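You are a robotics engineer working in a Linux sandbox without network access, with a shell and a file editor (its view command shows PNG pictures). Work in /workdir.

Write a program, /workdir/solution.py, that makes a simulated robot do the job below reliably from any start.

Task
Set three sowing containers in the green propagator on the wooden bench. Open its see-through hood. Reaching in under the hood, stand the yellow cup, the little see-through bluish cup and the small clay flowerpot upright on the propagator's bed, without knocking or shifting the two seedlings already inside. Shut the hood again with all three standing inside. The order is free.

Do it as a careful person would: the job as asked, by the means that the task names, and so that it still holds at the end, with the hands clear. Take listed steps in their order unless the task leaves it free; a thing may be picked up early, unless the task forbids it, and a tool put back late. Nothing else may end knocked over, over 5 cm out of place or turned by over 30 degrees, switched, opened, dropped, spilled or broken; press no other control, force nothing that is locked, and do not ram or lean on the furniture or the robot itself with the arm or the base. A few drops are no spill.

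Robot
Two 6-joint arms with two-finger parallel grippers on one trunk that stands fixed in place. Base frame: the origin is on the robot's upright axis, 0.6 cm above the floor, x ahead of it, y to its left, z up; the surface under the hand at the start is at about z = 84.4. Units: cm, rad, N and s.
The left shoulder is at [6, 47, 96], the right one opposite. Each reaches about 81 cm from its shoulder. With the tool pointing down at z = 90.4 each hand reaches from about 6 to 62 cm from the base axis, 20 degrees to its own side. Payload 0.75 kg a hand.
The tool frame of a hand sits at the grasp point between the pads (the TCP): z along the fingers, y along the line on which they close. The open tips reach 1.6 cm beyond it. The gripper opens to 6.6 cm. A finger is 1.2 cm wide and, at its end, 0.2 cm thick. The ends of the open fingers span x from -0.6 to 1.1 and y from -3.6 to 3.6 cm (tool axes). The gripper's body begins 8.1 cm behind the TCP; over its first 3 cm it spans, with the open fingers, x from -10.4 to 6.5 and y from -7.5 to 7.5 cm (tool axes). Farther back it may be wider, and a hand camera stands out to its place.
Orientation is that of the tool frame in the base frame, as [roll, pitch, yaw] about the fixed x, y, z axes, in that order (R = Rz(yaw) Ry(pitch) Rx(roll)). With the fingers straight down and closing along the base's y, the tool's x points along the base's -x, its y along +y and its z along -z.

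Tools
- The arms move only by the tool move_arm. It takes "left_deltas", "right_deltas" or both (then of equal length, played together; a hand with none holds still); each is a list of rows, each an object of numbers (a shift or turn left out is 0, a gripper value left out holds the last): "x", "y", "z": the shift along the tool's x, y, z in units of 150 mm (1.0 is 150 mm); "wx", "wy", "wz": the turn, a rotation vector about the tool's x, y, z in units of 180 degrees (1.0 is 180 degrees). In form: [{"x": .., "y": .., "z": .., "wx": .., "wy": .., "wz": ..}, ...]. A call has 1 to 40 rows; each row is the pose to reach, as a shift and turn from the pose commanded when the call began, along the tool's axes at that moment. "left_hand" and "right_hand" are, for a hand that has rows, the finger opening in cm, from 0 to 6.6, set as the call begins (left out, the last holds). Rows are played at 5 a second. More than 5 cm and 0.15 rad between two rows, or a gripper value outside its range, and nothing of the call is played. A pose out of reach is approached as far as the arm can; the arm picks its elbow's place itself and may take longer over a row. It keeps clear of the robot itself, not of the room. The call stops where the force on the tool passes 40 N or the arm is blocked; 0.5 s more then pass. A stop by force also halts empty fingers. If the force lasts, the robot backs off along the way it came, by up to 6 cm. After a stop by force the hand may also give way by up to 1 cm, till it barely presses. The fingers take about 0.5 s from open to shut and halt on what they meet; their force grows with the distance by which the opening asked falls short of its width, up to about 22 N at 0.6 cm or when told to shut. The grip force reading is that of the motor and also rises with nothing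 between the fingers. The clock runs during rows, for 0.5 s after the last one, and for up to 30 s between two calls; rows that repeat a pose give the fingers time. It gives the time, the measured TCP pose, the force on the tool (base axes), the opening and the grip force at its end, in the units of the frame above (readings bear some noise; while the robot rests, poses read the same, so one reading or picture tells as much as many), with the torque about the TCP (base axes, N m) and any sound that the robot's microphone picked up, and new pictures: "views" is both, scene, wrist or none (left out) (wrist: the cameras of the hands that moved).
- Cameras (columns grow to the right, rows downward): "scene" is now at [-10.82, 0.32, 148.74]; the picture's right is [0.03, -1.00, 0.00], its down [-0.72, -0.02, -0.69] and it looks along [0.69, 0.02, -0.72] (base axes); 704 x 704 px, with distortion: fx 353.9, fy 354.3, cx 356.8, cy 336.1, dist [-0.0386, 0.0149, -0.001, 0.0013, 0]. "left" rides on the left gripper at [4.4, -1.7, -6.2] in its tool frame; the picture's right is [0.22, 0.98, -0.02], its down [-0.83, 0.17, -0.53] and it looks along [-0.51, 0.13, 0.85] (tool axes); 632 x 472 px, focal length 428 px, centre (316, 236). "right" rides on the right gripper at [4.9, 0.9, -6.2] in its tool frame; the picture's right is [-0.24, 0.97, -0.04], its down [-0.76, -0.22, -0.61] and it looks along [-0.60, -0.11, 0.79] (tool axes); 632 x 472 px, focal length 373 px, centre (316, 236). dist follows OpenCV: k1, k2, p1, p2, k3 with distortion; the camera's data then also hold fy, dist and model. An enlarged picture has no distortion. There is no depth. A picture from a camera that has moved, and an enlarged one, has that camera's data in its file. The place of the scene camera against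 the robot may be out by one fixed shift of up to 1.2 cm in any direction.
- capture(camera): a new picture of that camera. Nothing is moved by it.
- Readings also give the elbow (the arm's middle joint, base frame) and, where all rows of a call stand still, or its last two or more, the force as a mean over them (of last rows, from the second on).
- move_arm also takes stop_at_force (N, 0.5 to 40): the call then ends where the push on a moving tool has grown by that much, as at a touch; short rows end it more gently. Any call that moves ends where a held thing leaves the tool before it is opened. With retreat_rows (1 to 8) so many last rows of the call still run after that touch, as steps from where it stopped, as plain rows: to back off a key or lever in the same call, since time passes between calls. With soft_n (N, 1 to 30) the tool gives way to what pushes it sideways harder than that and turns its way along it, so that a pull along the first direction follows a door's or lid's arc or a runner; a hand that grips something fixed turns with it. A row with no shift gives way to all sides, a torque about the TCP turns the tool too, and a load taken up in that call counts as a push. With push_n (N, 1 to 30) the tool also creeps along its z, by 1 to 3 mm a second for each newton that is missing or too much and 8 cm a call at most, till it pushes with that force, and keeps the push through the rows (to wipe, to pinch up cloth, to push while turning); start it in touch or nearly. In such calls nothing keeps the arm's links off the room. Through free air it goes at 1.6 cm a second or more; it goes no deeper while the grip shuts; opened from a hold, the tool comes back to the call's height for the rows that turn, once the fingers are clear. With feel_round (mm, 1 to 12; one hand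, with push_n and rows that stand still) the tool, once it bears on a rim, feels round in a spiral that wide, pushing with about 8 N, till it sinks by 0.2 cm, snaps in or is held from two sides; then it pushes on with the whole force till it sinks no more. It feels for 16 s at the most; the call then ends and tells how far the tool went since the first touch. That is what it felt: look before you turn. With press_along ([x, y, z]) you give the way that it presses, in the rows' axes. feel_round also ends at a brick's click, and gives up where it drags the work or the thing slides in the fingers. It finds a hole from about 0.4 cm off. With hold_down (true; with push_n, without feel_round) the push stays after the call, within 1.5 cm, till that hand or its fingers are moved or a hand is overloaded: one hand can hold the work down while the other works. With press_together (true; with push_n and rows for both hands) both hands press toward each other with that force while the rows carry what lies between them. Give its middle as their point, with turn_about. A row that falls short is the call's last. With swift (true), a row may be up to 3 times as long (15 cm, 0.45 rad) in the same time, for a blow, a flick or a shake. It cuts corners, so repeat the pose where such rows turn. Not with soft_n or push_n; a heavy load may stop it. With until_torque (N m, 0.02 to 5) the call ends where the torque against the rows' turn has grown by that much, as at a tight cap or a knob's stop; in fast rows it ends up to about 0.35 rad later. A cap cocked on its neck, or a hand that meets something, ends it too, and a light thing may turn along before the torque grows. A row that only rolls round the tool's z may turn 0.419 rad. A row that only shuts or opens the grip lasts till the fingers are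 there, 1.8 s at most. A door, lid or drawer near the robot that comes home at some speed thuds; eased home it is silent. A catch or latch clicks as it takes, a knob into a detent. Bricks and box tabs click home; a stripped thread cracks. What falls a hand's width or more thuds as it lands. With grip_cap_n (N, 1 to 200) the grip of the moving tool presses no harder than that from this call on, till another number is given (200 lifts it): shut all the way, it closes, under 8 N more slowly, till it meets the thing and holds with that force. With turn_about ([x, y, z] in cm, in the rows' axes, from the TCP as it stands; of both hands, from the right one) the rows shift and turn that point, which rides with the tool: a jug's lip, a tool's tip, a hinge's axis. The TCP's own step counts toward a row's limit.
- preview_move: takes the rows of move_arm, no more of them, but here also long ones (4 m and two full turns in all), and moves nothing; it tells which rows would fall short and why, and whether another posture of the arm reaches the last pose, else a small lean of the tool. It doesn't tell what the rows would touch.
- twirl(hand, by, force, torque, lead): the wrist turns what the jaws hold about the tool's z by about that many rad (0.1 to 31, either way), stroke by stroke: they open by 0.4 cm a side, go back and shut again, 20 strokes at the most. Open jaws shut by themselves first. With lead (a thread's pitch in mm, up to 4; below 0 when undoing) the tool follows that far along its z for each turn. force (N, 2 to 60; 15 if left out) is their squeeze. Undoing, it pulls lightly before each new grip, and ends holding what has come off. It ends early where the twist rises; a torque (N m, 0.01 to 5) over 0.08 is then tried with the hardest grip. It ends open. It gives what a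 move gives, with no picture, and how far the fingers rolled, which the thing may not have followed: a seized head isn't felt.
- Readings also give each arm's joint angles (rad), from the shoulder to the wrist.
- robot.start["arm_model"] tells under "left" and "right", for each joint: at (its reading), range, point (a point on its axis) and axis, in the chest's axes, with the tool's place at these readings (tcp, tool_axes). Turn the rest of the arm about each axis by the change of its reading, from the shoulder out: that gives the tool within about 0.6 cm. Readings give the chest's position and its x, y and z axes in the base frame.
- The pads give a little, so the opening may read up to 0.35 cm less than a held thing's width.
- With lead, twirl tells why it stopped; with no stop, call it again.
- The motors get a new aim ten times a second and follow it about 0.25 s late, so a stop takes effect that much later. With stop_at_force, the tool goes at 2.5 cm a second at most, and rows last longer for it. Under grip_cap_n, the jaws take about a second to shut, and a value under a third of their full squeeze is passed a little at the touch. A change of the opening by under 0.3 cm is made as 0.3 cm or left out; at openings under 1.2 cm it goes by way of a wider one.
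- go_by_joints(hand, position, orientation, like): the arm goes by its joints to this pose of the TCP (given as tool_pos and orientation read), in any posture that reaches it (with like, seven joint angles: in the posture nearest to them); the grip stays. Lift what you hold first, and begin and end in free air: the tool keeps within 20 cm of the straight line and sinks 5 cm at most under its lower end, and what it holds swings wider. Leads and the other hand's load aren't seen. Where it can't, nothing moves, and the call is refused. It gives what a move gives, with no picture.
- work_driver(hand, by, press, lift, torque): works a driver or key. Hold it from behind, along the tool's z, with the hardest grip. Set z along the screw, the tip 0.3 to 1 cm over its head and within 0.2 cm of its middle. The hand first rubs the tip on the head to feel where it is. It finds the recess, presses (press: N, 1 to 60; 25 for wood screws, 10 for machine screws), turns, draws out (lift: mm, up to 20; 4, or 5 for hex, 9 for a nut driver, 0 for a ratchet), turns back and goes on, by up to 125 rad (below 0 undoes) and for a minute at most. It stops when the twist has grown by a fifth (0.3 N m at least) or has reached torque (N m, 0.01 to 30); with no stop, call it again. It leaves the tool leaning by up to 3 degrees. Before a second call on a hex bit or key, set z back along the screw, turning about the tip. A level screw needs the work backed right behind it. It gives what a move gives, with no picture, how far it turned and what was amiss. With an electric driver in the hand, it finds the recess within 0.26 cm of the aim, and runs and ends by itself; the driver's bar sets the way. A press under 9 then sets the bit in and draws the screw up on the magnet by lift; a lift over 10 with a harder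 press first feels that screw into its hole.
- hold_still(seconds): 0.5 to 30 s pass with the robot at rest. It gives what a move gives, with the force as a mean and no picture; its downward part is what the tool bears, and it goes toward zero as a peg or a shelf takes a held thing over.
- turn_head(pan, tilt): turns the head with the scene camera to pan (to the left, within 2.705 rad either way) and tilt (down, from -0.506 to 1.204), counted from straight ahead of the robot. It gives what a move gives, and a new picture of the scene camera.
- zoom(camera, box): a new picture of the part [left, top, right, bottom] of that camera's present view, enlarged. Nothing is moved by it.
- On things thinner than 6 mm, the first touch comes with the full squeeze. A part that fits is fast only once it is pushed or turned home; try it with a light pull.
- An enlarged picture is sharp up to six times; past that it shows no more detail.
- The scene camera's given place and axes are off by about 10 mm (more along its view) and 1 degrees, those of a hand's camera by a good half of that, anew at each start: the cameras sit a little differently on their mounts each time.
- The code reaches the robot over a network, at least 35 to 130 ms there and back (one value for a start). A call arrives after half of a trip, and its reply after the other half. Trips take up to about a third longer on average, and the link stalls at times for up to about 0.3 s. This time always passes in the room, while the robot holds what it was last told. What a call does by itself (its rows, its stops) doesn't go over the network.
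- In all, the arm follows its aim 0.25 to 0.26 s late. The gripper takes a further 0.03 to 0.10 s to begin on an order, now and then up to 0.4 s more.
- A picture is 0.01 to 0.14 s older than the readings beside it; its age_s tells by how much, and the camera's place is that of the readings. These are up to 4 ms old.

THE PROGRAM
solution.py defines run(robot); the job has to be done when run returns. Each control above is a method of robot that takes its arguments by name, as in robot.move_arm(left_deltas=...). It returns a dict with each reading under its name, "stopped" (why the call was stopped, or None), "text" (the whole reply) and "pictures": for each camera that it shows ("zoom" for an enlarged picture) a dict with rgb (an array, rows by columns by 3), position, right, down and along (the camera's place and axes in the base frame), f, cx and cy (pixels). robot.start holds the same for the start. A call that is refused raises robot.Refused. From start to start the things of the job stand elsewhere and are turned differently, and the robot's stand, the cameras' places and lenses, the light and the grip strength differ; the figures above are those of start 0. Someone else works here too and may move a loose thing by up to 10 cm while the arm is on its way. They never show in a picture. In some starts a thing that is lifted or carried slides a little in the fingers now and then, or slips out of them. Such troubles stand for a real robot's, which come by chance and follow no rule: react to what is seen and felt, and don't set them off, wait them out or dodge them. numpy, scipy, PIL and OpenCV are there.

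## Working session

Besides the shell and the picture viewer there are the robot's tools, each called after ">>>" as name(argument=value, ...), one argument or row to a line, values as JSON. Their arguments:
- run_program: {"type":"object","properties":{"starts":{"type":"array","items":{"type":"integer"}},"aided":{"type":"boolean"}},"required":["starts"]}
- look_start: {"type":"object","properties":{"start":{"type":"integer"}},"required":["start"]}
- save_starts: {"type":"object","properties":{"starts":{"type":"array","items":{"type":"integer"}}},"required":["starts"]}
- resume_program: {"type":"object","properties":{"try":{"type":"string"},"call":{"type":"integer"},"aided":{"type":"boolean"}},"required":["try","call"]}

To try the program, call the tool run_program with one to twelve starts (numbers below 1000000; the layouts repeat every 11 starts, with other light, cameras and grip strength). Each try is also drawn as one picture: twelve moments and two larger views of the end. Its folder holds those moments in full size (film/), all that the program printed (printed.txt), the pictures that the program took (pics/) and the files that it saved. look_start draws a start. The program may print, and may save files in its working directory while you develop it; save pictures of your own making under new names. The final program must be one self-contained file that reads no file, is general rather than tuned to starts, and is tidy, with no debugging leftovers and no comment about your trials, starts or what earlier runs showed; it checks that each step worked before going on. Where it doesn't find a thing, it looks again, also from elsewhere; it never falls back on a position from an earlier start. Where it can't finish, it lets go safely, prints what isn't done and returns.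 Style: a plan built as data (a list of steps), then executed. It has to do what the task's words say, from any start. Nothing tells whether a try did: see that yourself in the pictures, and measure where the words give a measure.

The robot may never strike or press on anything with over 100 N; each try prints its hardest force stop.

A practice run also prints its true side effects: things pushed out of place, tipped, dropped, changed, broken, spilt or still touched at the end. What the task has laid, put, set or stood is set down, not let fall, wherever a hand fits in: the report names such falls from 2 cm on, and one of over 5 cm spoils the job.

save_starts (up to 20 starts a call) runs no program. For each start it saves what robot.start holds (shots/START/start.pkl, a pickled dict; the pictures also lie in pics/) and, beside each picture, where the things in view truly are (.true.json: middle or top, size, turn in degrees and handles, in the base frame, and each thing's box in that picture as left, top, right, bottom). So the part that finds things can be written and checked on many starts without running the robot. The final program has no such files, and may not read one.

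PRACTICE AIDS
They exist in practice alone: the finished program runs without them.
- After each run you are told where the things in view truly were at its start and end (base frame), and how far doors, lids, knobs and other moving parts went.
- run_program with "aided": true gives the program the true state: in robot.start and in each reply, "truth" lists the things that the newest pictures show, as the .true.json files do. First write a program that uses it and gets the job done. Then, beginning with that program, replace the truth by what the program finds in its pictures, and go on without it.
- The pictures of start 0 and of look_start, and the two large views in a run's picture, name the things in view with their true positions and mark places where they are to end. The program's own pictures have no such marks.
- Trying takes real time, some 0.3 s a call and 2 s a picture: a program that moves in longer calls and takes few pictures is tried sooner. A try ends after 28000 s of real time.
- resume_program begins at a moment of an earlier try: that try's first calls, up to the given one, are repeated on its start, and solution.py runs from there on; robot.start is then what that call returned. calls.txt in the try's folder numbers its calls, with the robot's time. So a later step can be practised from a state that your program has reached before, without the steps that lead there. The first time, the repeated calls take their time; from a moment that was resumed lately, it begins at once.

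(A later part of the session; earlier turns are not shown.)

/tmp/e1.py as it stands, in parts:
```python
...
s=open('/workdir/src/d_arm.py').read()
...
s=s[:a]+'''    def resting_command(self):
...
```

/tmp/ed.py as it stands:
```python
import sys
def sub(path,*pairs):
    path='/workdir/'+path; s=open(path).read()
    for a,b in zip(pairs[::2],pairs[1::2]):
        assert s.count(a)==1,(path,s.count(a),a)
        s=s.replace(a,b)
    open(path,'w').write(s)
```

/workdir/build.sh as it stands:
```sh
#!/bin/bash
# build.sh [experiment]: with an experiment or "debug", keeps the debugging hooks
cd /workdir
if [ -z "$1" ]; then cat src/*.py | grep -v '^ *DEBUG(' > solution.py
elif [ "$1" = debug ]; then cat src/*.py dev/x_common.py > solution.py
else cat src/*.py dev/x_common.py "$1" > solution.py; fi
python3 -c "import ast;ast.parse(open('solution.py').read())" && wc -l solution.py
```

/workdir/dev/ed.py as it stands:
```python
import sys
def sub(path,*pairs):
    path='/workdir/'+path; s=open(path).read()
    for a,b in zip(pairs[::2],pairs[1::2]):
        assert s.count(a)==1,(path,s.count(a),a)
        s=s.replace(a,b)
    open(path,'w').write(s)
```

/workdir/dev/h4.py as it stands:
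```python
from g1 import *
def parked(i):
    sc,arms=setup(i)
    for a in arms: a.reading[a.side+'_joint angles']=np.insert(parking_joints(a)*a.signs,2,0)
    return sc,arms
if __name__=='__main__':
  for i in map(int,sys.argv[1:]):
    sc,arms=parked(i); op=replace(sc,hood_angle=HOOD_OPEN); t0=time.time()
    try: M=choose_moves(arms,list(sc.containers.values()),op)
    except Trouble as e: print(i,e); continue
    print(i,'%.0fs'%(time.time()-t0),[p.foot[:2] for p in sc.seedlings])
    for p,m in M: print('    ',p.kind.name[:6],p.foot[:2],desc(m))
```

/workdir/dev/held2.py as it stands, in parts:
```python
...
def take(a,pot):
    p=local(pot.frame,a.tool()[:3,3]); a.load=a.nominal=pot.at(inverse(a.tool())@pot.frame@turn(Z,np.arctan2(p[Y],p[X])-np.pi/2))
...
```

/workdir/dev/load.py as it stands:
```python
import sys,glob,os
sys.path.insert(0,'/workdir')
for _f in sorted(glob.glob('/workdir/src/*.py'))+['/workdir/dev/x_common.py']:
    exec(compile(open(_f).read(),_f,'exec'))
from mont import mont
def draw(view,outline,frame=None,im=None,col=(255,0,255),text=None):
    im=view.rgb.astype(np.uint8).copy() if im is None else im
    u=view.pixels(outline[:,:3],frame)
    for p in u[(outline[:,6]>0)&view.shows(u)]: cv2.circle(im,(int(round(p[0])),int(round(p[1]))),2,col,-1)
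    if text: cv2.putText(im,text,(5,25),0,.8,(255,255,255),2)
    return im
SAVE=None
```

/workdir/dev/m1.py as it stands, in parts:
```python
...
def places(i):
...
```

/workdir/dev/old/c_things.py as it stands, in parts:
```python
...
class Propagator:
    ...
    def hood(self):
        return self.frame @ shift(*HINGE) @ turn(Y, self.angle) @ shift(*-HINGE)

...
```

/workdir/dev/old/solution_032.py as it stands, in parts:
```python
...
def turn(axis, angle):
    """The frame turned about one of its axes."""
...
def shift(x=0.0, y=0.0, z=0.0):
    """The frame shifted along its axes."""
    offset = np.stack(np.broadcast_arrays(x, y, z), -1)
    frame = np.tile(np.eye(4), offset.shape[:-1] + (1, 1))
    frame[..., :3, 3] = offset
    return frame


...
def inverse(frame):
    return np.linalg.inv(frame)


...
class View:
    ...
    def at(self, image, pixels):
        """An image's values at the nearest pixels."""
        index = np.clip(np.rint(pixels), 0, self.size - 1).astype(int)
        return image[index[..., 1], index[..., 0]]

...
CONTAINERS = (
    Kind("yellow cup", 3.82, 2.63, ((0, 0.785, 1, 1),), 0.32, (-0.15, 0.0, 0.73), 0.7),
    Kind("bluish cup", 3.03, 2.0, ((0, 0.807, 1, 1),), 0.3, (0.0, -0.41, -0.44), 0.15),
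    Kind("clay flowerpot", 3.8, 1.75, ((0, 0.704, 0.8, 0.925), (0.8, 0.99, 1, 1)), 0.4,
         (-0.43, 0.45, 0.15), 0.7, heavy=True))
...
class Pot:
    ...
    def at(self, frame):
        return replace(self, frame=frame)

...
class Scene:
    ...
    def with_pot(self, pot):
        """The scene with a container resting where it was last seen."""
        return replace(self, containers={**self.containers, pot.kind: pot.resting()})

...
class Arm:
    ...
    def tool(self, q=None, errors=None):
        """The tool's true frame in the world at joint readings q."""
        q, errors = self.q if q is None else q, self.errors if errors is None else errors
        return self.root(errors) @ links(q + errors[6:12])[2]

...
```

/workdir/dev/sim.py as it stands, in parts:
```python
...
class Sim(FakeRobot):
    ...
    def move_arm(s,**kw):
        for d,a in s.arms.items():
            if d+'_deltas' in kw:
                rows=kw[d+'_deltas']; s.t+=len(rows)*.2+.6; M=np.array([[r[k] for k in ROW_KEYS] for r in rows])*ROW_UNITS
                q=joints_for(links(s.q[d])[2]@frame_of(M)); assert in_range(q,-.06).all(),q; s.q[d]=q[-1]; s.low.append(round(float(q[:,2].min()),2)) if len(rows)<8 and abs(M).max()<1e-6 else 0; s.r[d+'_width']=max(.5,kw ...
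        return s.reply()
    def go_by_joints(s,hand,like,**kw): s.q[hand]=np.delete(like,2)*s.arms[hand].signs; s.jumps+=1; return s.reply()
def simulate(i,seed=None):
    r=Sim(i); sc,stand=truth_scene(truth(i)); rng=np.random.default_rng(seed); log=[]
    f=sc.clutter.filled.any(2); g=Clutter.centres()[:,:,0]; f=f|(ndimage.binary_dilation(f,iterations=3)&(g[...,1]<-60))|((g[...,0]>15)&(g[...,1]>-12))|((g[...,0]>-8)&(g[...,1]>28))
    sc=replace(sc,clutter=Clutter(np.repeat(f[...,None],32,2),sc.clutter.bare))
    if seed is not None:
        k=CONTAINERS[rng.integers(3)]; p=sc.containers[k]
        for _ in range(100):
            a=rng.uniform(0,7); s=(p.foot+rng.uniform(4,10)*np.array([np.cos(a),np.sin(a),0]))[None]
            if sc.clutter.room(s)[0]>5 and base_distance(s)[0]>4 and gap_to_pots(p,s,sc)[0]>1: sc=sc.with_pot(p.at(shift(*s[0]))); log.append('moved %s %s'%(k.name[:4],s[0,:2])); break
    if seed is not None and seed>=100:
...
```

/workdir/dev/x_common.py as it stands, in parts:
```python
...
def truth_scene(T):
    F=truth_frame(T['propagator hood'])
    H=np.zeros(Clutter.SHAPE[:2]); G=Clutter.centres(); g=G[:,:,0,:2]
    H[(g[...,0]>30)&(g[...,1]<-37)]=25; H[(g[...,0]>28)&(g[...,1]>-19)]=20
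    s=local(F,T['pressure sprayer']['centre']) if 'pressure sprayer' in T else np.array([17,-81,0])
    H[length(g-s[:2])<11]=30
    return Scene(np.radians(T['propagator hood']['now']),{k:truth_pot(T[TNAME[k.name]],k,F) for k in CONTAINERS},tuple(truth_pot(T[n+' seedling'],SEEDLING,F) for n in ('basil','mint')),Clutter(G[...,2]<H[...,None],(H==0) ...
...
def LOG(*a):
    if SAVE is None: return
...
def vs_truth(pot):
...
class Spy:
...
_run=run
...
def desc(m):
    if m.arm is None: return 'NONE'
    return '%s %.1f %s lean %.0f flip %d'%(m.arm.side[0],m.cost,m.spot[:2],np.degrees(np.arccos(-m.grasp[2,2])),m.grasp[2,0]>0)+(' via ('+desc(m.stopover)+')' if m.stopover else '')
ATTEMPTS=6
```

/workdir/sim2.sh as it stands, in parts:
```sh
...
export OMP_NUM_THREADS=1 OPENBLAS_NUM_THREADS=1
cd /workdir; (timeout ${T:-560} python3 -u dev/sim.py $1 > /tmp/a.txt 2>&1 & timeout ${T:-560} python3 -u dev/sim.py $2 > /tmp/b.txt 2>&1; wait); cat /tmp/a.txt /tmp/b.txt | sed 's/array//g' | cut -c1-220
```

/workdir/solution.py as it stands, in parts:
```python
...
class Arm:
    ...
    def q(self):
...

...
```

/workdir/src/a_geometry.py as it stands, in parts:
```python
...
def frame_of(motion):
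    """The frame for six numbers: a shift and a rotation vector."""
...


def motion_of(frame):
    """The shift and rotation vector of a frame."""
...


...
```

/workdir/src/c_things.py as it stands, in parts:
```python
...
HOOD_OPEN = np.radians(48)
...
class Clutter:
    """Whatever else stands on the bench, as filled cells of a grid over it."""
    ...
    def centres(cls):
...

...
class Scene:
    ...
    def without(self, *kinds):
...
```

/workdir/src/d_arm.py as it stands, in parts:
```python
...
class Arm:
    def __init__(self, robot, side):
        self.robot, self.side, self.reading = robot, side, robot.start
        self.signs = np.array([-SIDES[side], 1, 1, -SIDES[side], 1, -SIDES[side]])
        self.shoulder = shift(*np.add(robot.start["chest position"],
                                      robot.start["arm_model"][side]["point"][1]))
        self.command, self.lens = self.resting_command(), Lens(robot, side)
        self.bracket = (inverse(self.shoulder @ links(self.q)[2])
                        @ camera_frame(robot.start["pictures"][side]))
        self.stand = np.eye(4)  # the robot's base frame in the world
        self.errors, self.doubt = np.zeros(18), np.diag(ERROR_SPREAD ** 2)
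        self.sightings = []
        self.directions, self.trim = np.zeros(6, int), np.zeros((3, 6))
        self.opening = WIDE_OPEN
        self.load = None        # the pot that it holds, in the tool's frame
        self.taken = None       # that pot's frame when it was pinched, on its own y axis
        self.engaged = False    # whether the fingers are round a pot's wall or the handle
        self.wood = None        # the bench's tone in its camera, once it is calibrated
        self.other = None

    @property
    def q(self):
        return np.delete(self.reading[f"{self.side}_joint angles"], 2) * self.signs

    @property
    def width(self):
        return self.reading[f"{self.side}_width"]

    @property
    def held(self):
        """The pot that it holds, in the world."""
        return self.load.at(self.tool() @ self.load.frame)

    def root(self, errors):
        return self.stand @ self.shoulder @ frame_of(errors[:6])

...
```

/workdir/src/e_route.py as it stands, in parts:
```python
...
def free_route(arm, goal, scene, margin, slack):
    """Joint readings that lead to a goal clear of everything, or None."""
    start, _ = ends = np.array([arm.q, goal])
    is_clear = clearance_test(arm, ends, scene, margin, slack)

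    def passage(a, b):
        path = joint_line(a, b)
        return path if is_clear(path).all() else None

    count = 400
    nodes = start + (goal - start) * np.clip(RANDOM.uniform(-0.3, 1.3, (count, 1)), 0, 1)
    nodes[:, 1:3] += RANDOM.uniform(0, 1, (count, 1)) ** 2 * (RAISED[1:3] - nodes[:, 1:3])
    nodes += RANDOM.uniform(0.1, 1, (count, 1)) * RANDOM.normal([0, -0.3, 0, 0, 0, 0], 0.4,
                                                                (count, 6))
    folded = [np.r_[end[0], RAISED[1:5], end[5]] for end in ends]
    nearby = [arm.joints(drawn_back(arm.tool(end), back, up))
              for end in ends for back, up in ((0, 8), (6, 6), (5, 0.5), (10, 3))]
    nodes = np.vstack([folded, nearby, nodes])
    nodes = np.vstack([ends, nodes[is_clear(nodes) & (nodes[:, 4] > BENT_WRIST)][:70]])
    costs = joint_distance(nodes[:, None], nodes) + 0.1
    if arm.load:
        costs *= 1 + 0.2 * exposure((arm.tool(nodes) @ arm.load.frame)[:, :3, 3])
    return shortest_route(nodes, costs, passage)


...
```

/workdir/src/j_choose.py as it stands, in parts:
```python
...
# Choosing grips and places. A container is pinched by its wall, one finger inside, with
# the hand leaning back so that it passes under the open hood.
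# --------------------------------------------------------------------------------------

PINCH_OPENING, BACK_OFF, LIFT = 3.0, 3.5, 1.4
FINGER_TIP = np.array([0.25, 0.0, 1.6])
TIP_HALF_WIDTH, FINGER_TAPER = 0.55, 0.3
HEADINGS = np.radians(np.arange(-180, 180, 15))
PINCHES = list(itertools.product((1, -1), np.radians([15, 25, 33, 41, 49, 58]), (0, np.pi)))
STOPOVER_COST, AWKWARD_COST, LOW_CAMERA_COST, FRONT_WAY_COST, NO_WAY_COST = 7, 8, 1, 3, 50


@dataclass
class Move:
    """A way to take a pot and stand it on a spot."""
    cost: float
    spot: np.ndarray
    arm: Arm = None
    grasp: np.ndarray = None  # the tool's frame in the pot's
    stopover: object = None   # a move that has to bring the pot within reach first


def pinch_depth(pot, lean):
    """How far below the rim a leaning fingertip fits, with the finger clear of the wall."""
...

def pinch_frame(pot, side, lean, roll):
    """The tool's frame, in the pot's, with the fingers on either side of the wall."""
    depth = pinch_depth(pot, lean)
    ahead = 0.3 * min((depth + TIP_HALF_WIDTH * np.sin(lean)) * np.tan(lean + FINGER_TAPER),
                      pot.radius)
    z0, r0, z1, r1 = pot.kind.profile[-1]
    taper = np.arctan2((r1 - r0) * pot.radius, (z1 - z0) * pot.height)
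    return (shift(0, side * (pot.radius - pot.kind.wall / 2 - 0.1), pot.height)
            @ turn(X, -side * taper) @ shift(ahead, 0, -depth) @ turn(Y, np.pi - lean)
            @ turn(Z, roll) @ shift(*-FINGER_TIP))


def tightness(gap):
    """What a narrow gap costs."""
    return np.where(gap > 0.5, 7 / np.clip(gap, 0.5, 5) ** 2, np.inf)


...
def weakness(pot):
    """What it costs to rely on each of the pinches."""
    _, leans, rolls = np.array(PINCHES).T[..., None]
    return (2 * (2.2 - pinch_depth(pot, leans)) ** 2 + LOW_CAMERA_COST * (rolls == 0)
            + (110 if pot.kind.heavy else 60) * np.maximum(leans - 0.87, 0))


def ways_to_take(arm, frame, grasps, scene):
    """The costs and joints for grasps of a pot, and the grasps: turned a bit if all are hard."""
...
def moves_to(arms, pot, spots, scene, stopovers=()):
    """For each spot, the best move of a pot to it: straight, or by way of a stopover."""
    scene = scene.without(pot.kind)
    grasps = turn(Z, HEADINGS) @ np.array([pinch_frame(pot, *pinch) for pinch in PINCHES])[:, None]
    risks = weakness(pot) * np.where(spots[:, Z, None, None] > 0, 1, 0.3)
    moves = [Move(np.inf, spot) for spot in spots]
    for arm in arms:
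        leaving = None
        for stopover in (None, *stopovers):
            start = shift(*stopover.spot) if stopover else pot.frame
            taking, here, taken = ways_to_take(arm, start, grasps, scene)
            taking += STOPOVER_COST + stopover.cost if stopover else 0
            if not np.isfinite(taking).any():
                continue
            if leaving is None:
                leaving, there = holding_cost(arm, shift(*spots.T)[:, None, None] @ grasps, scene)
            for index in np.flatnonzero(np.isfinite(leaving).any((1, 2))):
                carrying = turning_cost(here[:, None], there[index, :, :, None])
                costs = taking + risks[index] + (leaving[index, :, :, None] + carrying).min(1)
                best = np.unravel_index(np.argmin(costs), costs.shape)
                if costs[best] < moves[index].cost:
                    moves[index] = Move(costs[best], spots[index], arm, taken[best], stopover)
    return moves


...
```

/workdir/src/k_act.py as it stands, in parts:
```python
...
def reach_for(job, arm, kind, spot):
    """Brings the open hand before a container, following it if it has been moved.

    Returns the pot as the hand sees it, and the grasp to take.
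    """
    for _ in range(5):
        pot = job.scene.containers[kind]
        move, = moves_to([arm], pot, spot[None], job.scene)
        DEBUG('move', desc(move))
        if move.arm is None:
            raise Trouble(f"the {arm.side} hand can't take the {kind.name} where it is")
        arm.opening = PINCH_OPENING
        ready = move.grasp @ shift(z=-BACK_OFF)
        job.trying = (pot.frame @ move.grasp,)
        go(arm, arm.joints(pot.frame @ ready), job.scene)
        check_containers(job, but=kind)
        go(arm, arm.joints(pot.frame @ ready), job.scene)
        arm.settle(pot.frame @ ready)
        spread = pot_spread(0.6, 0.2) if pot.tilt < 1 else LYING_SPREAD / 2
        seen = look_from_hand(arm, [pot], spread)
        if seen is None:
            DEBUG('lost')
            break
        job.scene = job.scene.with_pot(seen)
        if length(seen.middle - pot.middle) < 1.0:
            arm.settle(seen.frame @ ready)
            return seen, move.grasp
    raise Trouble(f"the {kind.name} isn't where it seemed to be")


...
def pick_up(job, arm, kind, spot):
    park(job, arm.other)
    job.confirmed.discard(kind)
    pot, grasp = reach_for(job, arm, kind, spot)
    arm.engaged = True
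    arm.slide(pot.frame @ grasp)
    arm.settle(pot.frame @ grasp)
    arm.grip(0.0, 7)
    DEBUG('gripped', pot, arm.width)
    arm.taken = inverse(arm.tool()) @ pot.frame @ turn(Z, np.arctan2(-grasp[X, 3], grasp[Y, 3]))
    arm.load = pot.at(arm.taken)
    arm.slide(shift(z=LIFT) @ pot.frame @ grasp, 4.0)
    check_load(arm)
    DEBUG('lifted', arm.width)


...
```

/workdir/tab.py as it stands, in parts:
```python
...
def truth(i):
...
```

View /workdir/runs/033_start213/film.png

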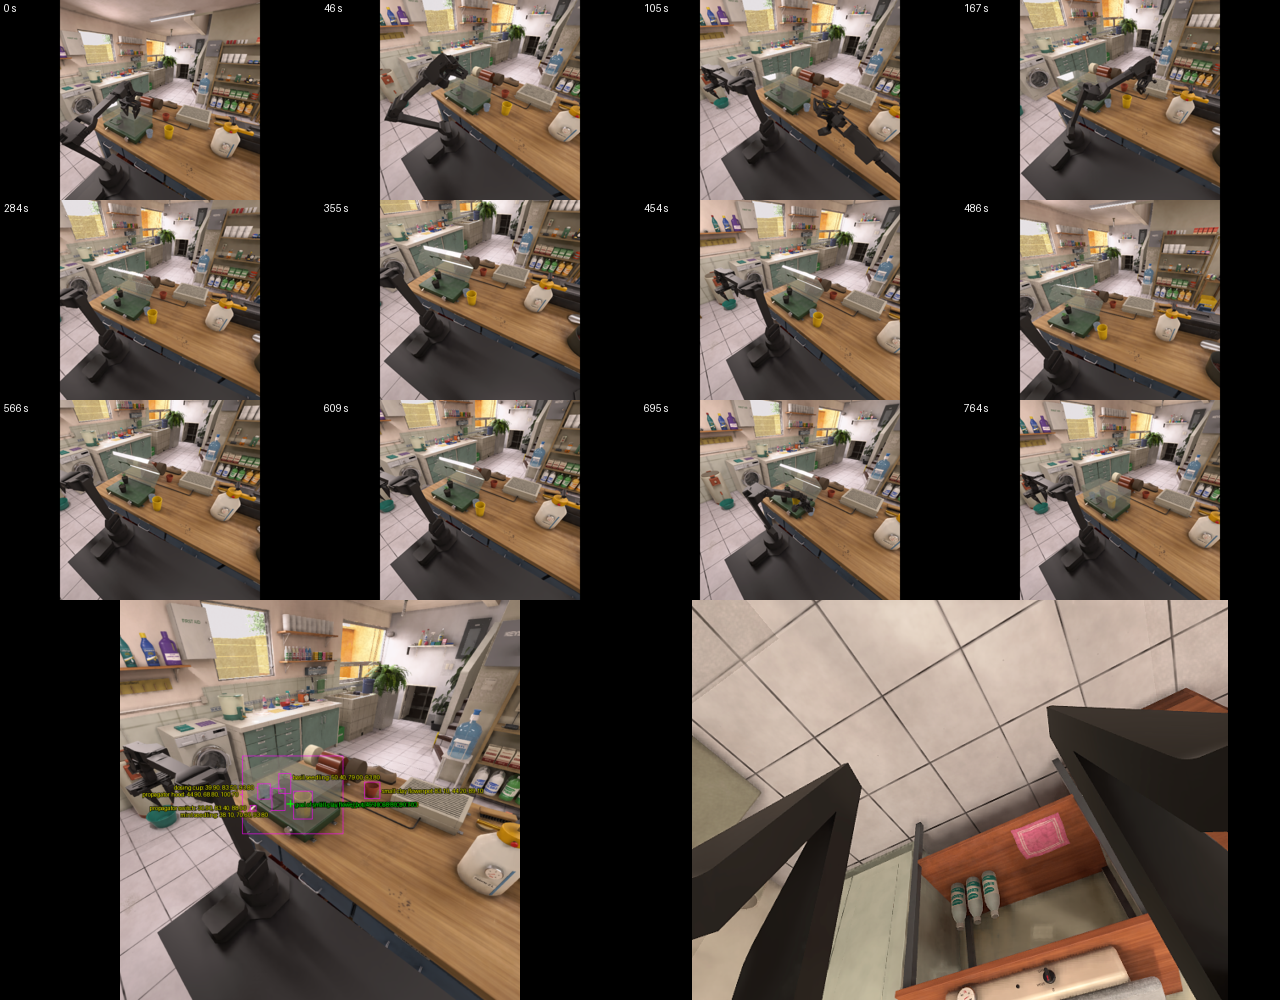

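```bash
cd /workdir && rm -rf dev/old/src_032 && cp -r src dev/old/src_032 && grep -n "PINCHES\|pinch_depth\|pinch_frame\|Move(" src/*.py | grep -v "^src/j_" ; python - <<'E'
import sys; sys.path.insert(0,'dev')
from ed import sub
sub('src/j_choose.py',
'''# the hand leaning back so that it passes under the open hood.
''','''# the hand leaning back so that it passes under the open hood. One that is too far off
# for that is pinched by its near wall, at a cant, and tips into line with the fingers.
''',
'''PINCHES = list(itertools.product((1, -1), np.radians([15, 25, 33, 41, 49, 58]), (0, np.pi)))
''','''
# Each pinch: the side of the pot, and the hand's lean, roll and cant.
PINCHES = [*itertools.product((1, -1), np.radians([15, 25, 33, 41, 49, 58]), (0, np.pi), [0]),
           *itertools.product([1], [0], (0, np.pi), np.radians([45, 56]))]
''',
'''NO_WAY_COST = 7, 8, 1, 3, 50
''','''NO_WAY_COST = 7, 8, 1, 3, 50
CANT_COST = 60
''',
'''    stopover: object = None ''','''    cant: np.ndarray = None   # how the pot moves in the tool's frame as the fingers shut
    stopover: object = None ''',
'''def pinch_frame(pot, side, lean, roll):
    """The tool's frame, in the pot's, with the fingers on either side of the wall."""
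    depth = pinch_depth(pot, lean)
''','''def pinch_frame(pot, side, lean, roll, cant):
    """The tool's frame, in the pot's, with the fingers on either side of the wall."""
    depth = CANT_DEPTH if cant else pinch_depth(pot, lean)
''',
'''TIP_HALF_WIDTH, FINGER_TAPER = 0.55, 0.3
''','''TIP_HALF_WIDTH, FINGER_TAPER, CANT_DEPTH = 0.55, 0.3, 1.6
''',
'''def tightness(gap):''','''def cant_frame(side, roll, cant):
    """The open tool in a pinch's frame: swung outward about the rim, its inner finger over it."""
    outward, rim = side * np.cos(roll) * np.sign(cant), shift(z=FINGER_TIP[Z] - CANT_DEPTH)
    return (rim @ turn(X, outward * cant) @ shift(y=outward * (PINCH_OPENING / 2 - 0.45))
            @ inverse(rim))


def tightness(gap):''',
'''    _, leans, rolls = np.array''','''    _, leans, rolls, cants = np.array''',
'''np.maximum(leans - 0.87, 0))''','''np.maximum(leans - 0.87, 0) + CANT_COST * cants)''',
'''    risks = weakness(pot)''','''    cants = np.array([cant_frame(side, roll, cant) for side, _, roll, cant in PINCHES])
    risks = weakness(pot)''',
'ways_to_take(arm, start, grasps, scene)\n            taking','ways_to_take(arm, start, grasps @ cants[:, None], scene)\n            taking',
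'''Move(costs[best], spots[index], arm, taken[best], stopover)''','''Move(costs[best], spots[index], arm, taken[best], cants[best[0]],
                                        stopover)''')
sub('src/k_act.py',
'and the grasp to take.','and the move to make.',
'return seen, move.grasp','return seen, move',
'''    pot, grasp = reach_for(job, arm, kind, spot)
    arm.engaged = True
''','''    pot, move = reach_for(job, arm, kind, spot)
    grasp, arm.engaged = move.grasp, True
''',
'''    arm.taken = inverse(arm.tool()) @ pot.frame @ turn(Z, np.arctan2(-grasp[X, 3], grasp[Y, 3]))
''','''    arm.taken = (move.cant @ inverse(arm.tool()) @ pot.frame
                 @ turn(Z, np.arctan2(-grasp[X, 3], grasp[Y, 3])))
''')
sub('dev/x_common.py',"+(' via ('","+(' CANT' if m.cant[2,2]<.99 else '')+(' via ('")
sub('dev/sim.py',"def simulate(i,seed=None):\n    r=Sim(i); sc,stand=truth_scene(truth(i));","def simulate(i,seed=None,y=None):\n    r=Sim(i); sc,stand=truth_scene(truth(i))\n    if y is not None: sc=sc.with_pot(sc.containers[CONTAINERS[2]].at(shift(seed,y,0))); seed=None\n    pass;")
E
./sim2.sh "-v 4:39:-23" "-v 3:7" | grep -v "arrangement\|narrow"
```

```text
== 4 None robot 365 cpu 141 elbow [0.69, 1.0] carried/front/brink [252.  32.   0.] [41, 71, 71, 71] top 42.0 All three stand under the shut hood.
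     planned yellow cup l 9.4 [-3.  -7.2] lean 49 flip 0
     planned clay flowerpot l 5.7 [-5.  13.2] lean 41 flip 1
     planned bluish cup l 2.5 [ -6.6 -15.6] lean 33 flip 1
     carry route 0.1 False
     carry route 0.1 False
     carry route 0.1 False
== 3 7 robot 349 cpu 85 elbow [0.87, 1.0] carried/front/brink [174.  25.   0.] [27, 28, 44, 44] top 12.0 All three stand under the shut hood.
     moved clay [ 28.93 -27.09]
     planned bluish cup l 3.3 [-6.6 -6. ] lean 26 flip 1
     planned yellow cup l 5.8 [ -4.2 -14.4] lean 49 flip 1
     planned clay flowerpot l 32.7 [-5.8  3.6] lean 33 flip 1 via (l 20.7 [ -6. -45.] lean 58 flip 1 CANT)
```

```bash
cd /workdir && cat > dev/x_cant.py <<'E'
_weak=weakness
def weakness(pot):
    c=np.array(PINCHES)[:,3,None]
    return np.where((c>0)&pot.kind.heavy,-40*c,_weak(pot))
_cl=check_load
def check_load(arm):
    _cl(arm)
    if arm.load.kind.heavy: LOG('  @ expected',vs_truth(arm.load.at(arm.tool()@arm.taken)),'| seen',vs_truth(arm.held)[-62:],'w',arm.width,'q2 %.2f'%arm.q[2])
_sd=set_down
def set_down(job,arm,kind,spot):
    _sd(job,arm,kind,spot)
    if kind.heavy: LOG('  @ set',vs_truth(job.scene.containers[kind])); raise KeyboardInterrupt
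_cm=choose_moves
def choose_moves(arms,pots,scene):
    try: return _cm(arms,[p for p in pots if p.kind.heavy],scene)
    except Trouble: return _cm(arms,pots,scene)
ATTEMPTS=3
def run(robot):
    try: _run(Spy(robot))
    except KeyboardInterrupt: pass
E
./build.sh dev/x_cant.py
```

```text
2558 solution.py
```

>>> run_program(
  starts=[213,211],
  aided=true,
)

```text
start 213: the program ran to its end; ended at 292 s after 91 calls; force stops 0; side effects: none; picture: runs/034_start213/film.png
truly, at the start (base frame, cm): propagator hood middle [46.0, 68.8, 102.1], turned to 6.2 degrees (shut 0.0, open 48.0); dosing cup middle [44.9, 43.5, 88.8], turned 147.0 degrees; propagator bed top [45.1, 68.8, 90.7], turned -92.0 degrees; yellow drinking cup middle [52.3, 28.9, 90.9], turned -36.0 degrees; small clay flowerpot middle [74.3, 41.1, 89.1], turned 2.0 degrees; basil seedling middle [50.4, 79.0, 93.8], turned 12.0 degrees; mint seedling middle [38.1, 70.6, 93.8], turned -41.0 degrees; bean seed tub middle [36.9, -43.0, 90.7], turned -92.0 degrees; limewash pot middle [30.2, -61.7, 88.7], turned -92.0 degrees; sprayer thumb button middle [58.9, -20.8, 109.4], slid to -0.0 (shut 0.0, open 0.5); flour scoop middle [56.7, -47.7, 87.8], turned -92.0 degrees; limewash brush middle [51.6, -64.5, 86.4], turned -2.0 degrees; sprayer vent button middle [54.2, -11.6, 107.4], slid to -0.0 (shut 0.0, open 0.5)
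truly, at the end (base frame, cm): propagator hood middle [55.9, 68.4, 107.4], turned to 48.0 degrees (shut 0.0, open 48.0); dosing cup middle [44.9, 43.5, 88.8], turned 147.0 degrees; propagator bed top [45.1, 68.8, 90.7], turned -92.0 degrees; yellow drinking cup middle [52.3, 28.9, 90.9], turned -36.0 degrees; small clay flowerpot middle [33.0, 11.4, 89.1], turned -24.0 degrees; basil seedling middle [50.4, 79.0, 93.8], turned 12.0 degrees; pot drawer middle [38.4, -1.4, 72.1], slid to 0.0 (shut 0.0, open 28.8); sprayer vent button middle [54.2, -11.6, 107.4], slid to -0.0 (shut 0.0, open 0.5); pressure sprayer middle [58.4, -12.8, 97.4], turned -92.0 degrees; label drawer middle [39.9, 39.8, 72.1], slid to 0.0 (shut 0.0, open 28.8); sprayer plunger middle [59.2, -11.8, 112.8], slid to -0.0 (shut 0.0, open 10.0)
truly, parts that move: propagator hood turns from 0 (shut) to 48 (open) degrees: 6.2 at the start, 6.2 to 48 on the way, 48 at the end; sprayer thumb button slides from 0 (shut) to 5 (open) mm: -0 at the start, -0 to -0 on the way, -0 at the end; sprayer vent button slides from 0 (shut) to 5 (open) mm: -0 at the start, -0 to -0 on the way, -0 at the end; propagator switch turns from 0 (shut) to 40 (open) degrees: -0 at the start, -0 to -0 on the way, -0 at the end; sprayer plunger slides from 0 (shut) to 100 (open) mm: -0 at the start, -0 to -0 on the way, -0 at the end; pot drawer slides from 0 (shut) to 288 (open) mm: 0 at the start, 0 to 0 on the way, 0 at the end; label drawer slides from 0 (shut) to 288 (open) mm: 0 at the start, 0 to 0 on the way, 0 at the end; seed drawer slides from 0 (shut) to 288 (open) mm: 0 at the start, 0 to 0 on the way, 0 at the end

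start 211: the program ran to its end; ended at 295 s after 94 calls; force stops 0; side effects: none; picture: runs/034_start211/film.png
truly, at the start (base frame, cm): propagator hood middle [40.8, 11.2, 100.2], turned to -0.0 degrees (shut 0.0, open 48.0); dosing cup middle [27.2, -13.6, 88.3], turned 140.0 degrees; propagator bed top [40.9, 11.2, 90.2], turned -91.0 degrees; yellow drinking cup middle [41.7, -37.4, 90.4], turned -98.0 degrees; small clay flowerpot middle [41.2, -24.0, 88.6], turned -26.0 degrees; basil seedling middle [46.6, 13.3, 93.4], turned -19.0 degrees; mint seedling middle [33.9, 13.7, 93.4], turned -106.0 degrees; sprayer vent button middle [35.3, -73.1, 106.9], slid to -0.0 (shut 0.0, open 0.5); sprayer plunger middle [40.4, -73.2, 112.3], slid to -0.0 (shut 0.0, open 10.0); pressure sprayer middle [39.6, -74.2, 96.9], turned -91.0 degrees; propagator switch middle [26.4, 25.5, 87.5], turned to -0.0 degrees (shut 0.0, open 40.0); sprayer thumb button middle [40.2, -82.2, 108.9], slid to -0.0 (shut 0.0, open 0.5)
truly, at the end (base frame, cm): propagator hood middle [51.6, 11.0, 106.8], turned to 47.5 degrees (shut 0.0, open 48.0); dosing cup middle [27.2, -13.6, 88.3], turned 140.0 degrees; propagator bed top [40.9, 11.2, 90.2], turned -91.0 degrees; yellow drinking cup middle [41.7, -37.4, 90.4], turned -98.0 degrees; small clay flowerpot middle [30.2, -29.6, 88.6], turned -100.0 degrees; basil seedling middle [46.6, 13.3, 93.4], turned -19.0 degrees; mint seedling middle [33.9, 13.7, 93.4], turned -106.0 degrees; label drawer middle [36.3, -17.9, 71.6], slid to 0.0 (shut 0.0, open 28.8); pot drawer middle [35.5, -59.1, 71.6], slid to 0.0 (shut 0.0, open 28.8)
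truly, parts that move: propagator hood turns from 0 (shut) to 48 (open) degrees: -0 at the start, -0 to 47.5 on the way, 47.5 at the end; sprayer vent button slides from 0 (shut) to 5 (open) mm: -0 at the start, -0 to -0 on the way, -0 at the end; sprayer plunger slides from 0 (shut) to 100 (open) mm: -0 at the start, -0 to -0 on the way, -0 at the end; propagator switch turns from 0 (shut) to 40 (open) degrees: -0 at the start, -0 to -0 on the way, -0 at the end; sprayer thumb button slides from 0 (shut) to 5 (open) mm: -0 at the start, -0 to -0 on the way, -0 at the end; seed drawer slides from 0 (shut) to 288 (open) mm: 0 at the start, 0 to 0 on the way, 0 at the end; label drawer slides from 0 (shut) to 288 (open) mm: 0 at the start, 0 to 0 on the way, 0 at the end; polisher brush wheel turns from 0 (shut) to 360 (open) degrees: 0 at the start, 0 to 0 on the way, 0 at the end
```

```bash
cd /workdir && for d in runs/034_*; do echo $d; grep -h "@\|TROUBLE\|planned\|# move\|STOPPED\|gripped\|# route\|unsettled\|!!" $d/debug.txt | cut -c1-230 | head -24; done
```

```text
runs/034_start211
  # planned clay flowerpot r 2.5 [ -5.  -13.2] lean 41 flip 1 via (r -10.0 [-10. -41.] lean 58 flip 1 CANT)
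  # move r -10.0 [-10. -41.] lean 58 flip 1 CANT
  !! call 82 move_arm small clay flowerpot moved [  0.92 -35.21   3.4 ] -> [  1.91 -35.     7.  ] 58 tools [-45.99  73.92  22.46] [ -3.43 -35.38   5.91]
  # gripped clay f mid [  0.71 -35.21   3.31] tilt 0 | true-est [1.2  0.21 3.69] tilt 58 dr 0.02 0.26
  @ expected clay f mid [  1.32 -35.21   7.95] tilt 56 | true-est [0.39 0.21 0.05] tilt 58 dr 0.02 | seen   7.83] tilt 57 | true-est [ 0.21 -0.    0.17] tilt 58 dr 0.02 w 0.26 q2 2.36
  # route right [[4.0, -35.0, 6.0], [3.0, -36.0, 9.0], [-0.0, -38.0, 12.0], [-3.0, -40.0, 11.0], [-4.0, -42.0, 8.0], [-6.0, -43.0, 5.0], [-8.0, -43.0, 3.0], [-9.0, -42.0, 2.0]]
  @ expected clay f mid [ -6.32 -40.83  11.  ] tilt 39 | true-est [0.33 0.1  0.  ] tilt 41 dr 0.02 | seen  10.88] tilt 41 | true-est [ 0.06 -0.02  0.12] tilt 41 dr 0.02 w 0.26 q2 2.15
  @ expected clay f mid [-10.03 -41.07   5.03] tilt 2 | true-est [ 0.15  0.17 -0.03] tilt 1 dr 0.02 | seen 7   4.85] tilt 1 | true-est [-0.07  0.06  0.15] tilt 1 dr 0.02 w 0.26 q2 2.03
  @ set clay f mid [ -9.97 -41.14   3.4 ] tilt 0 | true-est [-0.02  0.14  0.  ] tilt 0 dr 0.02
runs/034_start213
  # planned clay flowerpot l 3.0 [ -4.2 -12. ] lean 41 flip 1 via (l -6.5 [-10. -57.] lean 47 flip 1 CANT)
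  # move l -6.5 [-10. -57.] lean 47 flip 1 CANT
  # gripped clay f mid [ 29.98 -26.36   3.59] tilt 0 | true-est [ 0.29 -0.07 -0.09] tilt 4 dr -0.03 1.28
  @ expected clay f mid [ 30.57 -26.2    6.95] tilt 44 | true-est [-0.59 -0.43 -2.65] tilt 5 dr -0.03 | seen   6.95] tilt 44 | true-est [-0.59 -0.43 -2.65] tilt 5 dr -0.03 w 1.25 q2 1.27
  # route left [[33.0, -26.0, 5.0], [32.0, -25.0, 10.0], [31.0, -25.0, 28.0], [25.0, -24.0, 45.0], [24.0, -35.0, 34.0], [17.0, -45.0, 22.0], [7.0, -53.0, 12.0], [-6.0, -57.0, 3.0]]
  @ expected clay f mid [-10.16 -57.     4.77] tilt 0 | true-est [ 0.44 -0.65  0.13] tilt 8 dr -0.03 | seen    4.87] tilt 5 | true-est [ 0.23 -0.57  0.03] tilt 8 dr -0.03 w 0.54 q2 1.65
  @ set clay f mid [ -9.89 -57.44   3.4 ] tilt 0 | true-est [ 0.08 -0.41  0.  ] tilt 0 dr -0.03
```

```bash
cd /workdir && python - <<'E'
import sys; sys.path.insert(0,'dev')
from ed import sub
sub('src/j_choose.py',
'TIP_HALF_WIDTH, FINGER_TAPER, CANT_DEPTH = 0.55, 0.3, 1.6','TIP_HALF_WIDTH, FINGER_TAPER = 0.55, 0.3',
'depth = CANT_DEPTH if','depth = FINGER_TIP[Z] if',
'''    outward, rim = side * np.cos(roll) * np.sign(cant), shift(z=FINGER_TIP[Z] - CANT_DEPTH)
    return (rim @ turn(X, outward * cant) @ shift(y=outward * (PINCH_OPENING / 2 - 0.45))
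            @ inverse(rim))
''','''    outward = side * np.cos(roll) * np.sign(cant)
    return turn(X, outward * cant) @ shift(y=outward * (PINCH_OPENING / 2 - 0.45))
''')
sub('src/d_arm.py',
'''        self.taken = None       # that pot's frame when it was pinched, on its own y axis
''','''        self.pinched = None     # that pot's frame when it was pinched, on its own y axis
        self.cant = None        # the motion by which it then tips into line with the fingers
''',
'''    def root(self, errors):''','''    @property
    def taken(self):
        """The held pot's frame if it hasn't slid; it tips only as far as the fingers have shut."""
        return frame_of(self.cant * np.interp(self.width, [0.3, 1.3], [1, 0])) @ self.pinched

    def root(self, errors):''')
sub('src/k_act.py',
'''    arm.taken = (move.cant @ inverse(arm.tool()) @ pot.frame
                 @ turn(Z, np.arctan2(-grasp[X, 3], grasp[Y, 3])))
''','''    arm.pinched = inverse(arm.tool()) @ pot.frame @ turn(Z, np.arctan2(-grasp[X, 3], grasp[Y, 3]))
    arm.cant = motion_of(move.cant)
''')
sub('src/e_route.py','((0, 8), (6, 6), (5, 0.5), (10, 3))','((0, 8), (6, 6), (5, 0.5), (10, 3), (4, 15))')
sub('dev/sim.py',"max(.5,kw","max(float(os.environ.get('W',.3)),kw")
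E
cat dev/m1.py; ls runs/0{23,25,31,34}_*/clutter.png | tr '\n' ' '
```

```text
# for each layout and pot: cheapest fetch (hood shut or open) after a displacement; real clutter maps
import load as L
from g1 import *
from h4 import parked
def real_clutter(i):
    for d in sorted(glob.glob('runs/0[12]*/clutter.png'))[::-1]:
        if int(d.split('start')[1].split('/')[0])%11==i: break
    im=cv2.imread(d)[::-1,::-1,::-1].astype(float).reshape(64,5,140,5,3); im=im.min((1,3)); H,Lo,B=im[...,0]/5,im[...,1]/10,im[...,2]>60
    z=Clutter.centres()[...,2]; return Clutter((z<H[...,None]-.2)&(z>=Lo[...,None]-.2),B)
def fetch(arms,pot,sc):
    G=turn(Z,HEADINGS)@np.array([pinch_frame(pot,*p) for p in PINCHES])[:,None]
    return min((ways_to_take(a,pot.frame,G,replace(sc.without(*CONTAINERS),hood_angle=h))[0]+.3*weakness(pot)).min() for a in arms for h in (0,HOOD_OPEN))
def places(i):
    sc,arms=parked(i); sc=replace(sc,clutter=real_clutter(i))
    for k in CONTAINERS:
        p=sc.containers[k]; P=[]
        for r in (5.5,9):
            for a in np.radians(np.arange(0,360,30)):
                s=(p.foot+r*np.array([np.cos(a),np.sin(a),0]))[None]
                P.append(p.at(shift(*s[0])) if box_distance(s,BASE_LOW,BASE_HIGH)[0]>p.radius and gap_to_pots(p,s,sc)[0]>0 and s[0,0]>-19 else None)
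        yield sc,arms,p,P
def f(i):
    out=[]
    for sc,arms,p,P in places(i):
        C=[fetch(arms,q,sc) if q else None for q in P]
        if max(c for c in C if c)>12: out.append('%d %s %s c%.0f: '%(i,p.kind.name[:4],p.foot[:2].round(),fetch(arms,p,sc))+' '.join(('| ' if n==12 else '')+('-' if c is None else 'X' if c>99 else '%.0f'%c) for n,c in enumerate(C)))
    return out
if __name__=='__main__':
    from multiprocessing import Pool
    with Pool(2) as P: print('\n'.join(sum(P.map(f,range(11),1),[])))
runs/023_start110/clutter.png runs/023_start111/clutter.png runs/023_start114/clutter.png runs/023_start116/clutter.png runs/023_start118/clutter.png runs/023_start120/clutter.png runs/025_start113/clutter.png runs/025_start114/clutter.png runs/025_start122/clutter.png runs/025_start131/clutter.png runs/031_start202/clutter.png runs/031_start204/clutter.png runs/031_start43/clutter.png runs/034_start211/clutter.png runs/034_start213/clutter.png 
```

```bash
cd /workdir && cat > dev/m4.py <<'E'
from m1 import *
def clut(d):
    im=cv2.imread(d)[::-1,::-1,::-1].astype(float).reshape(64,5,140,5,3); im=im.min((1,3)); H,Lo,B=im[...,0]/5,im[...,1]/10,im[...,2]>60
    z=Clutter.centres()[...,2]; return Clutter((z<H[...,None]-.2)&(z>=Lo[...,None]-.2),B)
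def fetch2(arms,pot,sc):
    G=turn(Z,HEADINGS)@np.array([pinch_frame(pot,*p)@cant_frame(p[0],p[2],p[3]) for p in PINCHES])[:,None]
    C=np.min([(ways_to_take(arms[0],pot.frame,G,replace(sc.without(*CONTAINERS),hood_angle=h,clutter_allowance=.5))[0]+.3*weakness(pot)).min(1) for h in (0,HOOD_OPEN)],0)
    n,c=C[:24].min(),C[24:].min(); return 'X' if min(n,c)>99 else '%.0f'%n if n<c else 'c%.0f'%c+('!' if n>99 else '')
def g(d):
    i=int(d.split('start')[1])%11
    for sc,arms,p,P in places(i):
        if p.kind.heavy:
            sc=replace(sc,clutter=clut('runs/'+d+'/clutter.png'))
            if i==4: P=P+[p.at(shift(38.9,-23.1,0))]
            return '%d %s: '%(i,d[9:])+' '.join(('| ' if n%12==0 else '')+(fetch2(arms,q,sc) if q else '-') for n,q in enumerate(P))
if __name__=='__main__':
    from multiprocessing import Pool
    with Pool(2) as P: print('\n'.join(P.map(g,'023_start114 025_start114 031_start202 034_start213 025_start113 025_start122 031_start43'.split(),1)))
E
OMP_NUM_THREADS=1 OPENBLAS_NUM_THREADS=1 python dev/m4.py
```

```text
4 114: | 11 12 7 6 1 1 0 1 1 1 3 7 | c26! 23 c23 c16! 3 1 0 0 0 2 c18 21 | c45!
4 114: | 11 12 7 6 1 1 0 1 1 1 3 7 | c26! 23 c23 c16! 3 1 0 0 0 2 c18 21 | c45!
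4 202: | c19 c21 14 15 13 2 1 1 1 2 3 9 | X c31! c32! c22! c19 2 0 0 0 2 c26! c23! | X
4 213: | 8 8 5 1 2 1 0 1 1 2 4 9 | c24! c23 17 6 2 1 0 0 0 2 c40! c25! | c22!
3 113: | c34! X X X c29! - - 1 1 2 6 16 | X X X X X - - 1 - - 13 c20
1 122: | 5 7 8 5 5 1 1 0 1 1 2 2 | 15 16 15 c16 c18 1 0 0 0 2 3 9
10 43: | 1 2 12 16 - - 0 0 0 0 0 1 | 8 13 c19! X - - 0 0 0 0 0 1
```

```bash
cd /workdir && python - <<'E'
import pickle,numpy as np
st=pickle.load(open('shots/202/start.pkl','rb'))
am={s:{'point':np.array(st['arm_model'][s]['point']).tolist()} for s in ('left','right')}
open('dev/x_resume.py','w').write('''
_cl=check_load
def check_load(arm):
    _cl(arm)
    if arm.load.kind.heavy: LOG('  @ seen',vs_truth(arm.held)[10:],'w',arm.width,'q2 %%.2f'%%arm.q[2])
class Resumed:
    def __init__(s,r):
        s.r=r; s.Refused=r.Refused
        for _ in range(4):
            m=r.move_arm(left_deltas=[{'z':-.05},{'z':-.1},{'z':0.}],stop_at_force=.5)
            if m['stopped']: break
        m=r.hold_still(seconds=1)
        s.start={'chest position':%r,'head pan, tilt':[.5,.77],**r.start,**m,'arm_model':%r,'pictures':{c:r.capture(camera=c)['pictures'][c] for c in ('left','right','scene')}}
        s.start['truth']=r.capture(camera='scene').get('truth')
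    def __getattr__(s,k): return getattr(s.r,k)
ATTEMPTS=8
def run(robot): _run(Spy(Resumed(robot)))
'''%([float(v) for v in st['chest position']],am))
E
grep -n "robot.start\[" src/*.py | cut -c1-140; ./build.sh dev/x_resume.py; awk '$2>405 && $2<490 {printf "%s:%s:%s ", $1,$2,substr($4,1,4)}' runs/033_start213/calls.txt
```

```text
src/b_vision.py:32:        light = np.interp(robot.start["pictures"][name]["rgb"], LEVELS, LIGHT).mean()
src/d_arm.py:54:        self.shoulder = shift(*np.add(robot.start["chest position"],
src/d_arm.py:55:                                      robot.start["arm_model"][side]["point"][1]))
src/d_arm.py:58:                        @ camera_frame(robot.start["pictures"][side]))
src/f_find.py:15:        self.picture = robot.start["pictures"]["scene"]
src/f_find.py:16:        self.angles = np.array(robot.start["head pan, tilt"])
2560 solution.py
133:405.9:move 134:406.8:move 135:406.9:capt 136:413.4:move 137:414.4:move 138:414.4:capt 139:422.9:move 140:454.2:turn 141:454.4:zoom 142:456.8:turn 143:457.2:zoom 144:458.8:turn 145:459.2:zoom 146:460.9:turn 147:461.3:zoom 148:465.8:move 149:466.8:move 150:466.8:capt 151:469.0:move 152:469.9:move 153:470.0:capt 154:477.5:move 155:478.4:move 156:478.5:capt 157:486.2:move 
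```

>>> resume_program(
  try="033_start213",
  call=140,
  aided=true,
)

```text
start 213: the program ran to its end; ended at 1186 s after 301 calls; force stops 0; side effects: none; picture: runs/035_start213/film.png
truly, at the start (base frame, cm): propagator hood middle [46.0, 68.8, 102.1], turned to 6.2 degrees (shut 0.0, open 48.0); dosing cup middle [44.9, 43.5, 88.8], turned 147.0 degrees; propagator bed top [45.1, 68.8, 90.7], turned -92.0 degrees; yellow drinking cup middle [52.3, 28.9, 90.9], turned -36.0 degrees; small clay flowerpot middle [74.3, 41.1, 89.1], turned 2.0 degrees; basil seedling middle [50.4, 79.0, 93.8], turned 12.0 degrees; mint seedling middle [38.1, 70.6, 93.8], turned -41.0 degrees; bean seed tub middle [36.9, -43.0, 90.7], turned -92.0 degrees; limewash pot middle [30.2, -61.7, 88.7], turned -92.0 degrees; sprayer thumb button middle [58.9, -20.8, 109.4], slid to -0.0 (shut 0.0, open 0.5); flour scoop middle [56.7, -47.7, 87.8], turned -92.0 degrees; limewash brush middle [51.6, -64.5, 86.4], turned -2.0 degrees; sprayer vent button middle [54.2, -11.6, 107.4], slid to -0.0 (shut 0.0, open 0.5)
truly, at the end (base frame, cm): propagator hood middle [44.9, 68.8, 100.7], turned to -0.0 degrees (shut 0.0, open 48.0); dosing cup middle [38.2, 54.2, 93.8], turned 90.0 degrees; propagator bed top [45.1, 68.8, 90.7], turned -92.0 degrees; yellow drinking cup middle [41.5, 82.2, 95.9], turned -46.0 degrees; small clay flowerpot middle [44.0, 61.9, 94.1], turned 16.0 degrees; basil seedling middle [50.4, 79.0, 93.8], turned 12.0 degrees; mint seedling middle [38.1, 70.6, 93.8], turned -41.0 degrees; propagator switch middle [30.9, 83.4, 88.0], turned to -0.0 degrees (shut 0.0, open 40.0)
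truly, parts that move: propagator hood turns from 0 (shut) to 48 (open) degrees: 6.2 at the start, -0 to 48 on the way, -0 at the end; sprayer thumb button slides from 0 (shut) to 5 (open) mm: -0 at the start, -0 to -0 on the way, -0 at the end; sprayer vent button slides from 0 (shut) to 5 (open) mm: -0 at the start, -0 to -0 on the way, -0 at the end; propagator switch turns from 0 (shut) to 40 (open) degrees: -0 at the start, -0 to -0 on the way, -0 at the end; sprayer plunger slides from 0 (shut) to 100 (open) mm: -0 at the start, -0 to -0 on the way, -0 at the end; pot drawer slides from 0 (shut) to 288 (open) mm: 0 at the start, 0 to 0 on the way, 0 at the end; label drawer slides from 0 (shut) to 288 (open) mm: 0 at the start, 0 to 0 on the way, 0 at the end; seed drawer slides from 0 (shut) to 288 (open) mm: 0 at the start, 0 to 0 on the way, 0 at the end
Couldn't plan the next steps: the clay flowerpot can't be brought to a free place on the bed.
Couldn't plan the next steps: the clay flowerpot can't be brought to a free place on the bed.
Couldn't carry it to the bed: the yellow cup has slid to the fingertips.
All three stand under the shut hood.
```

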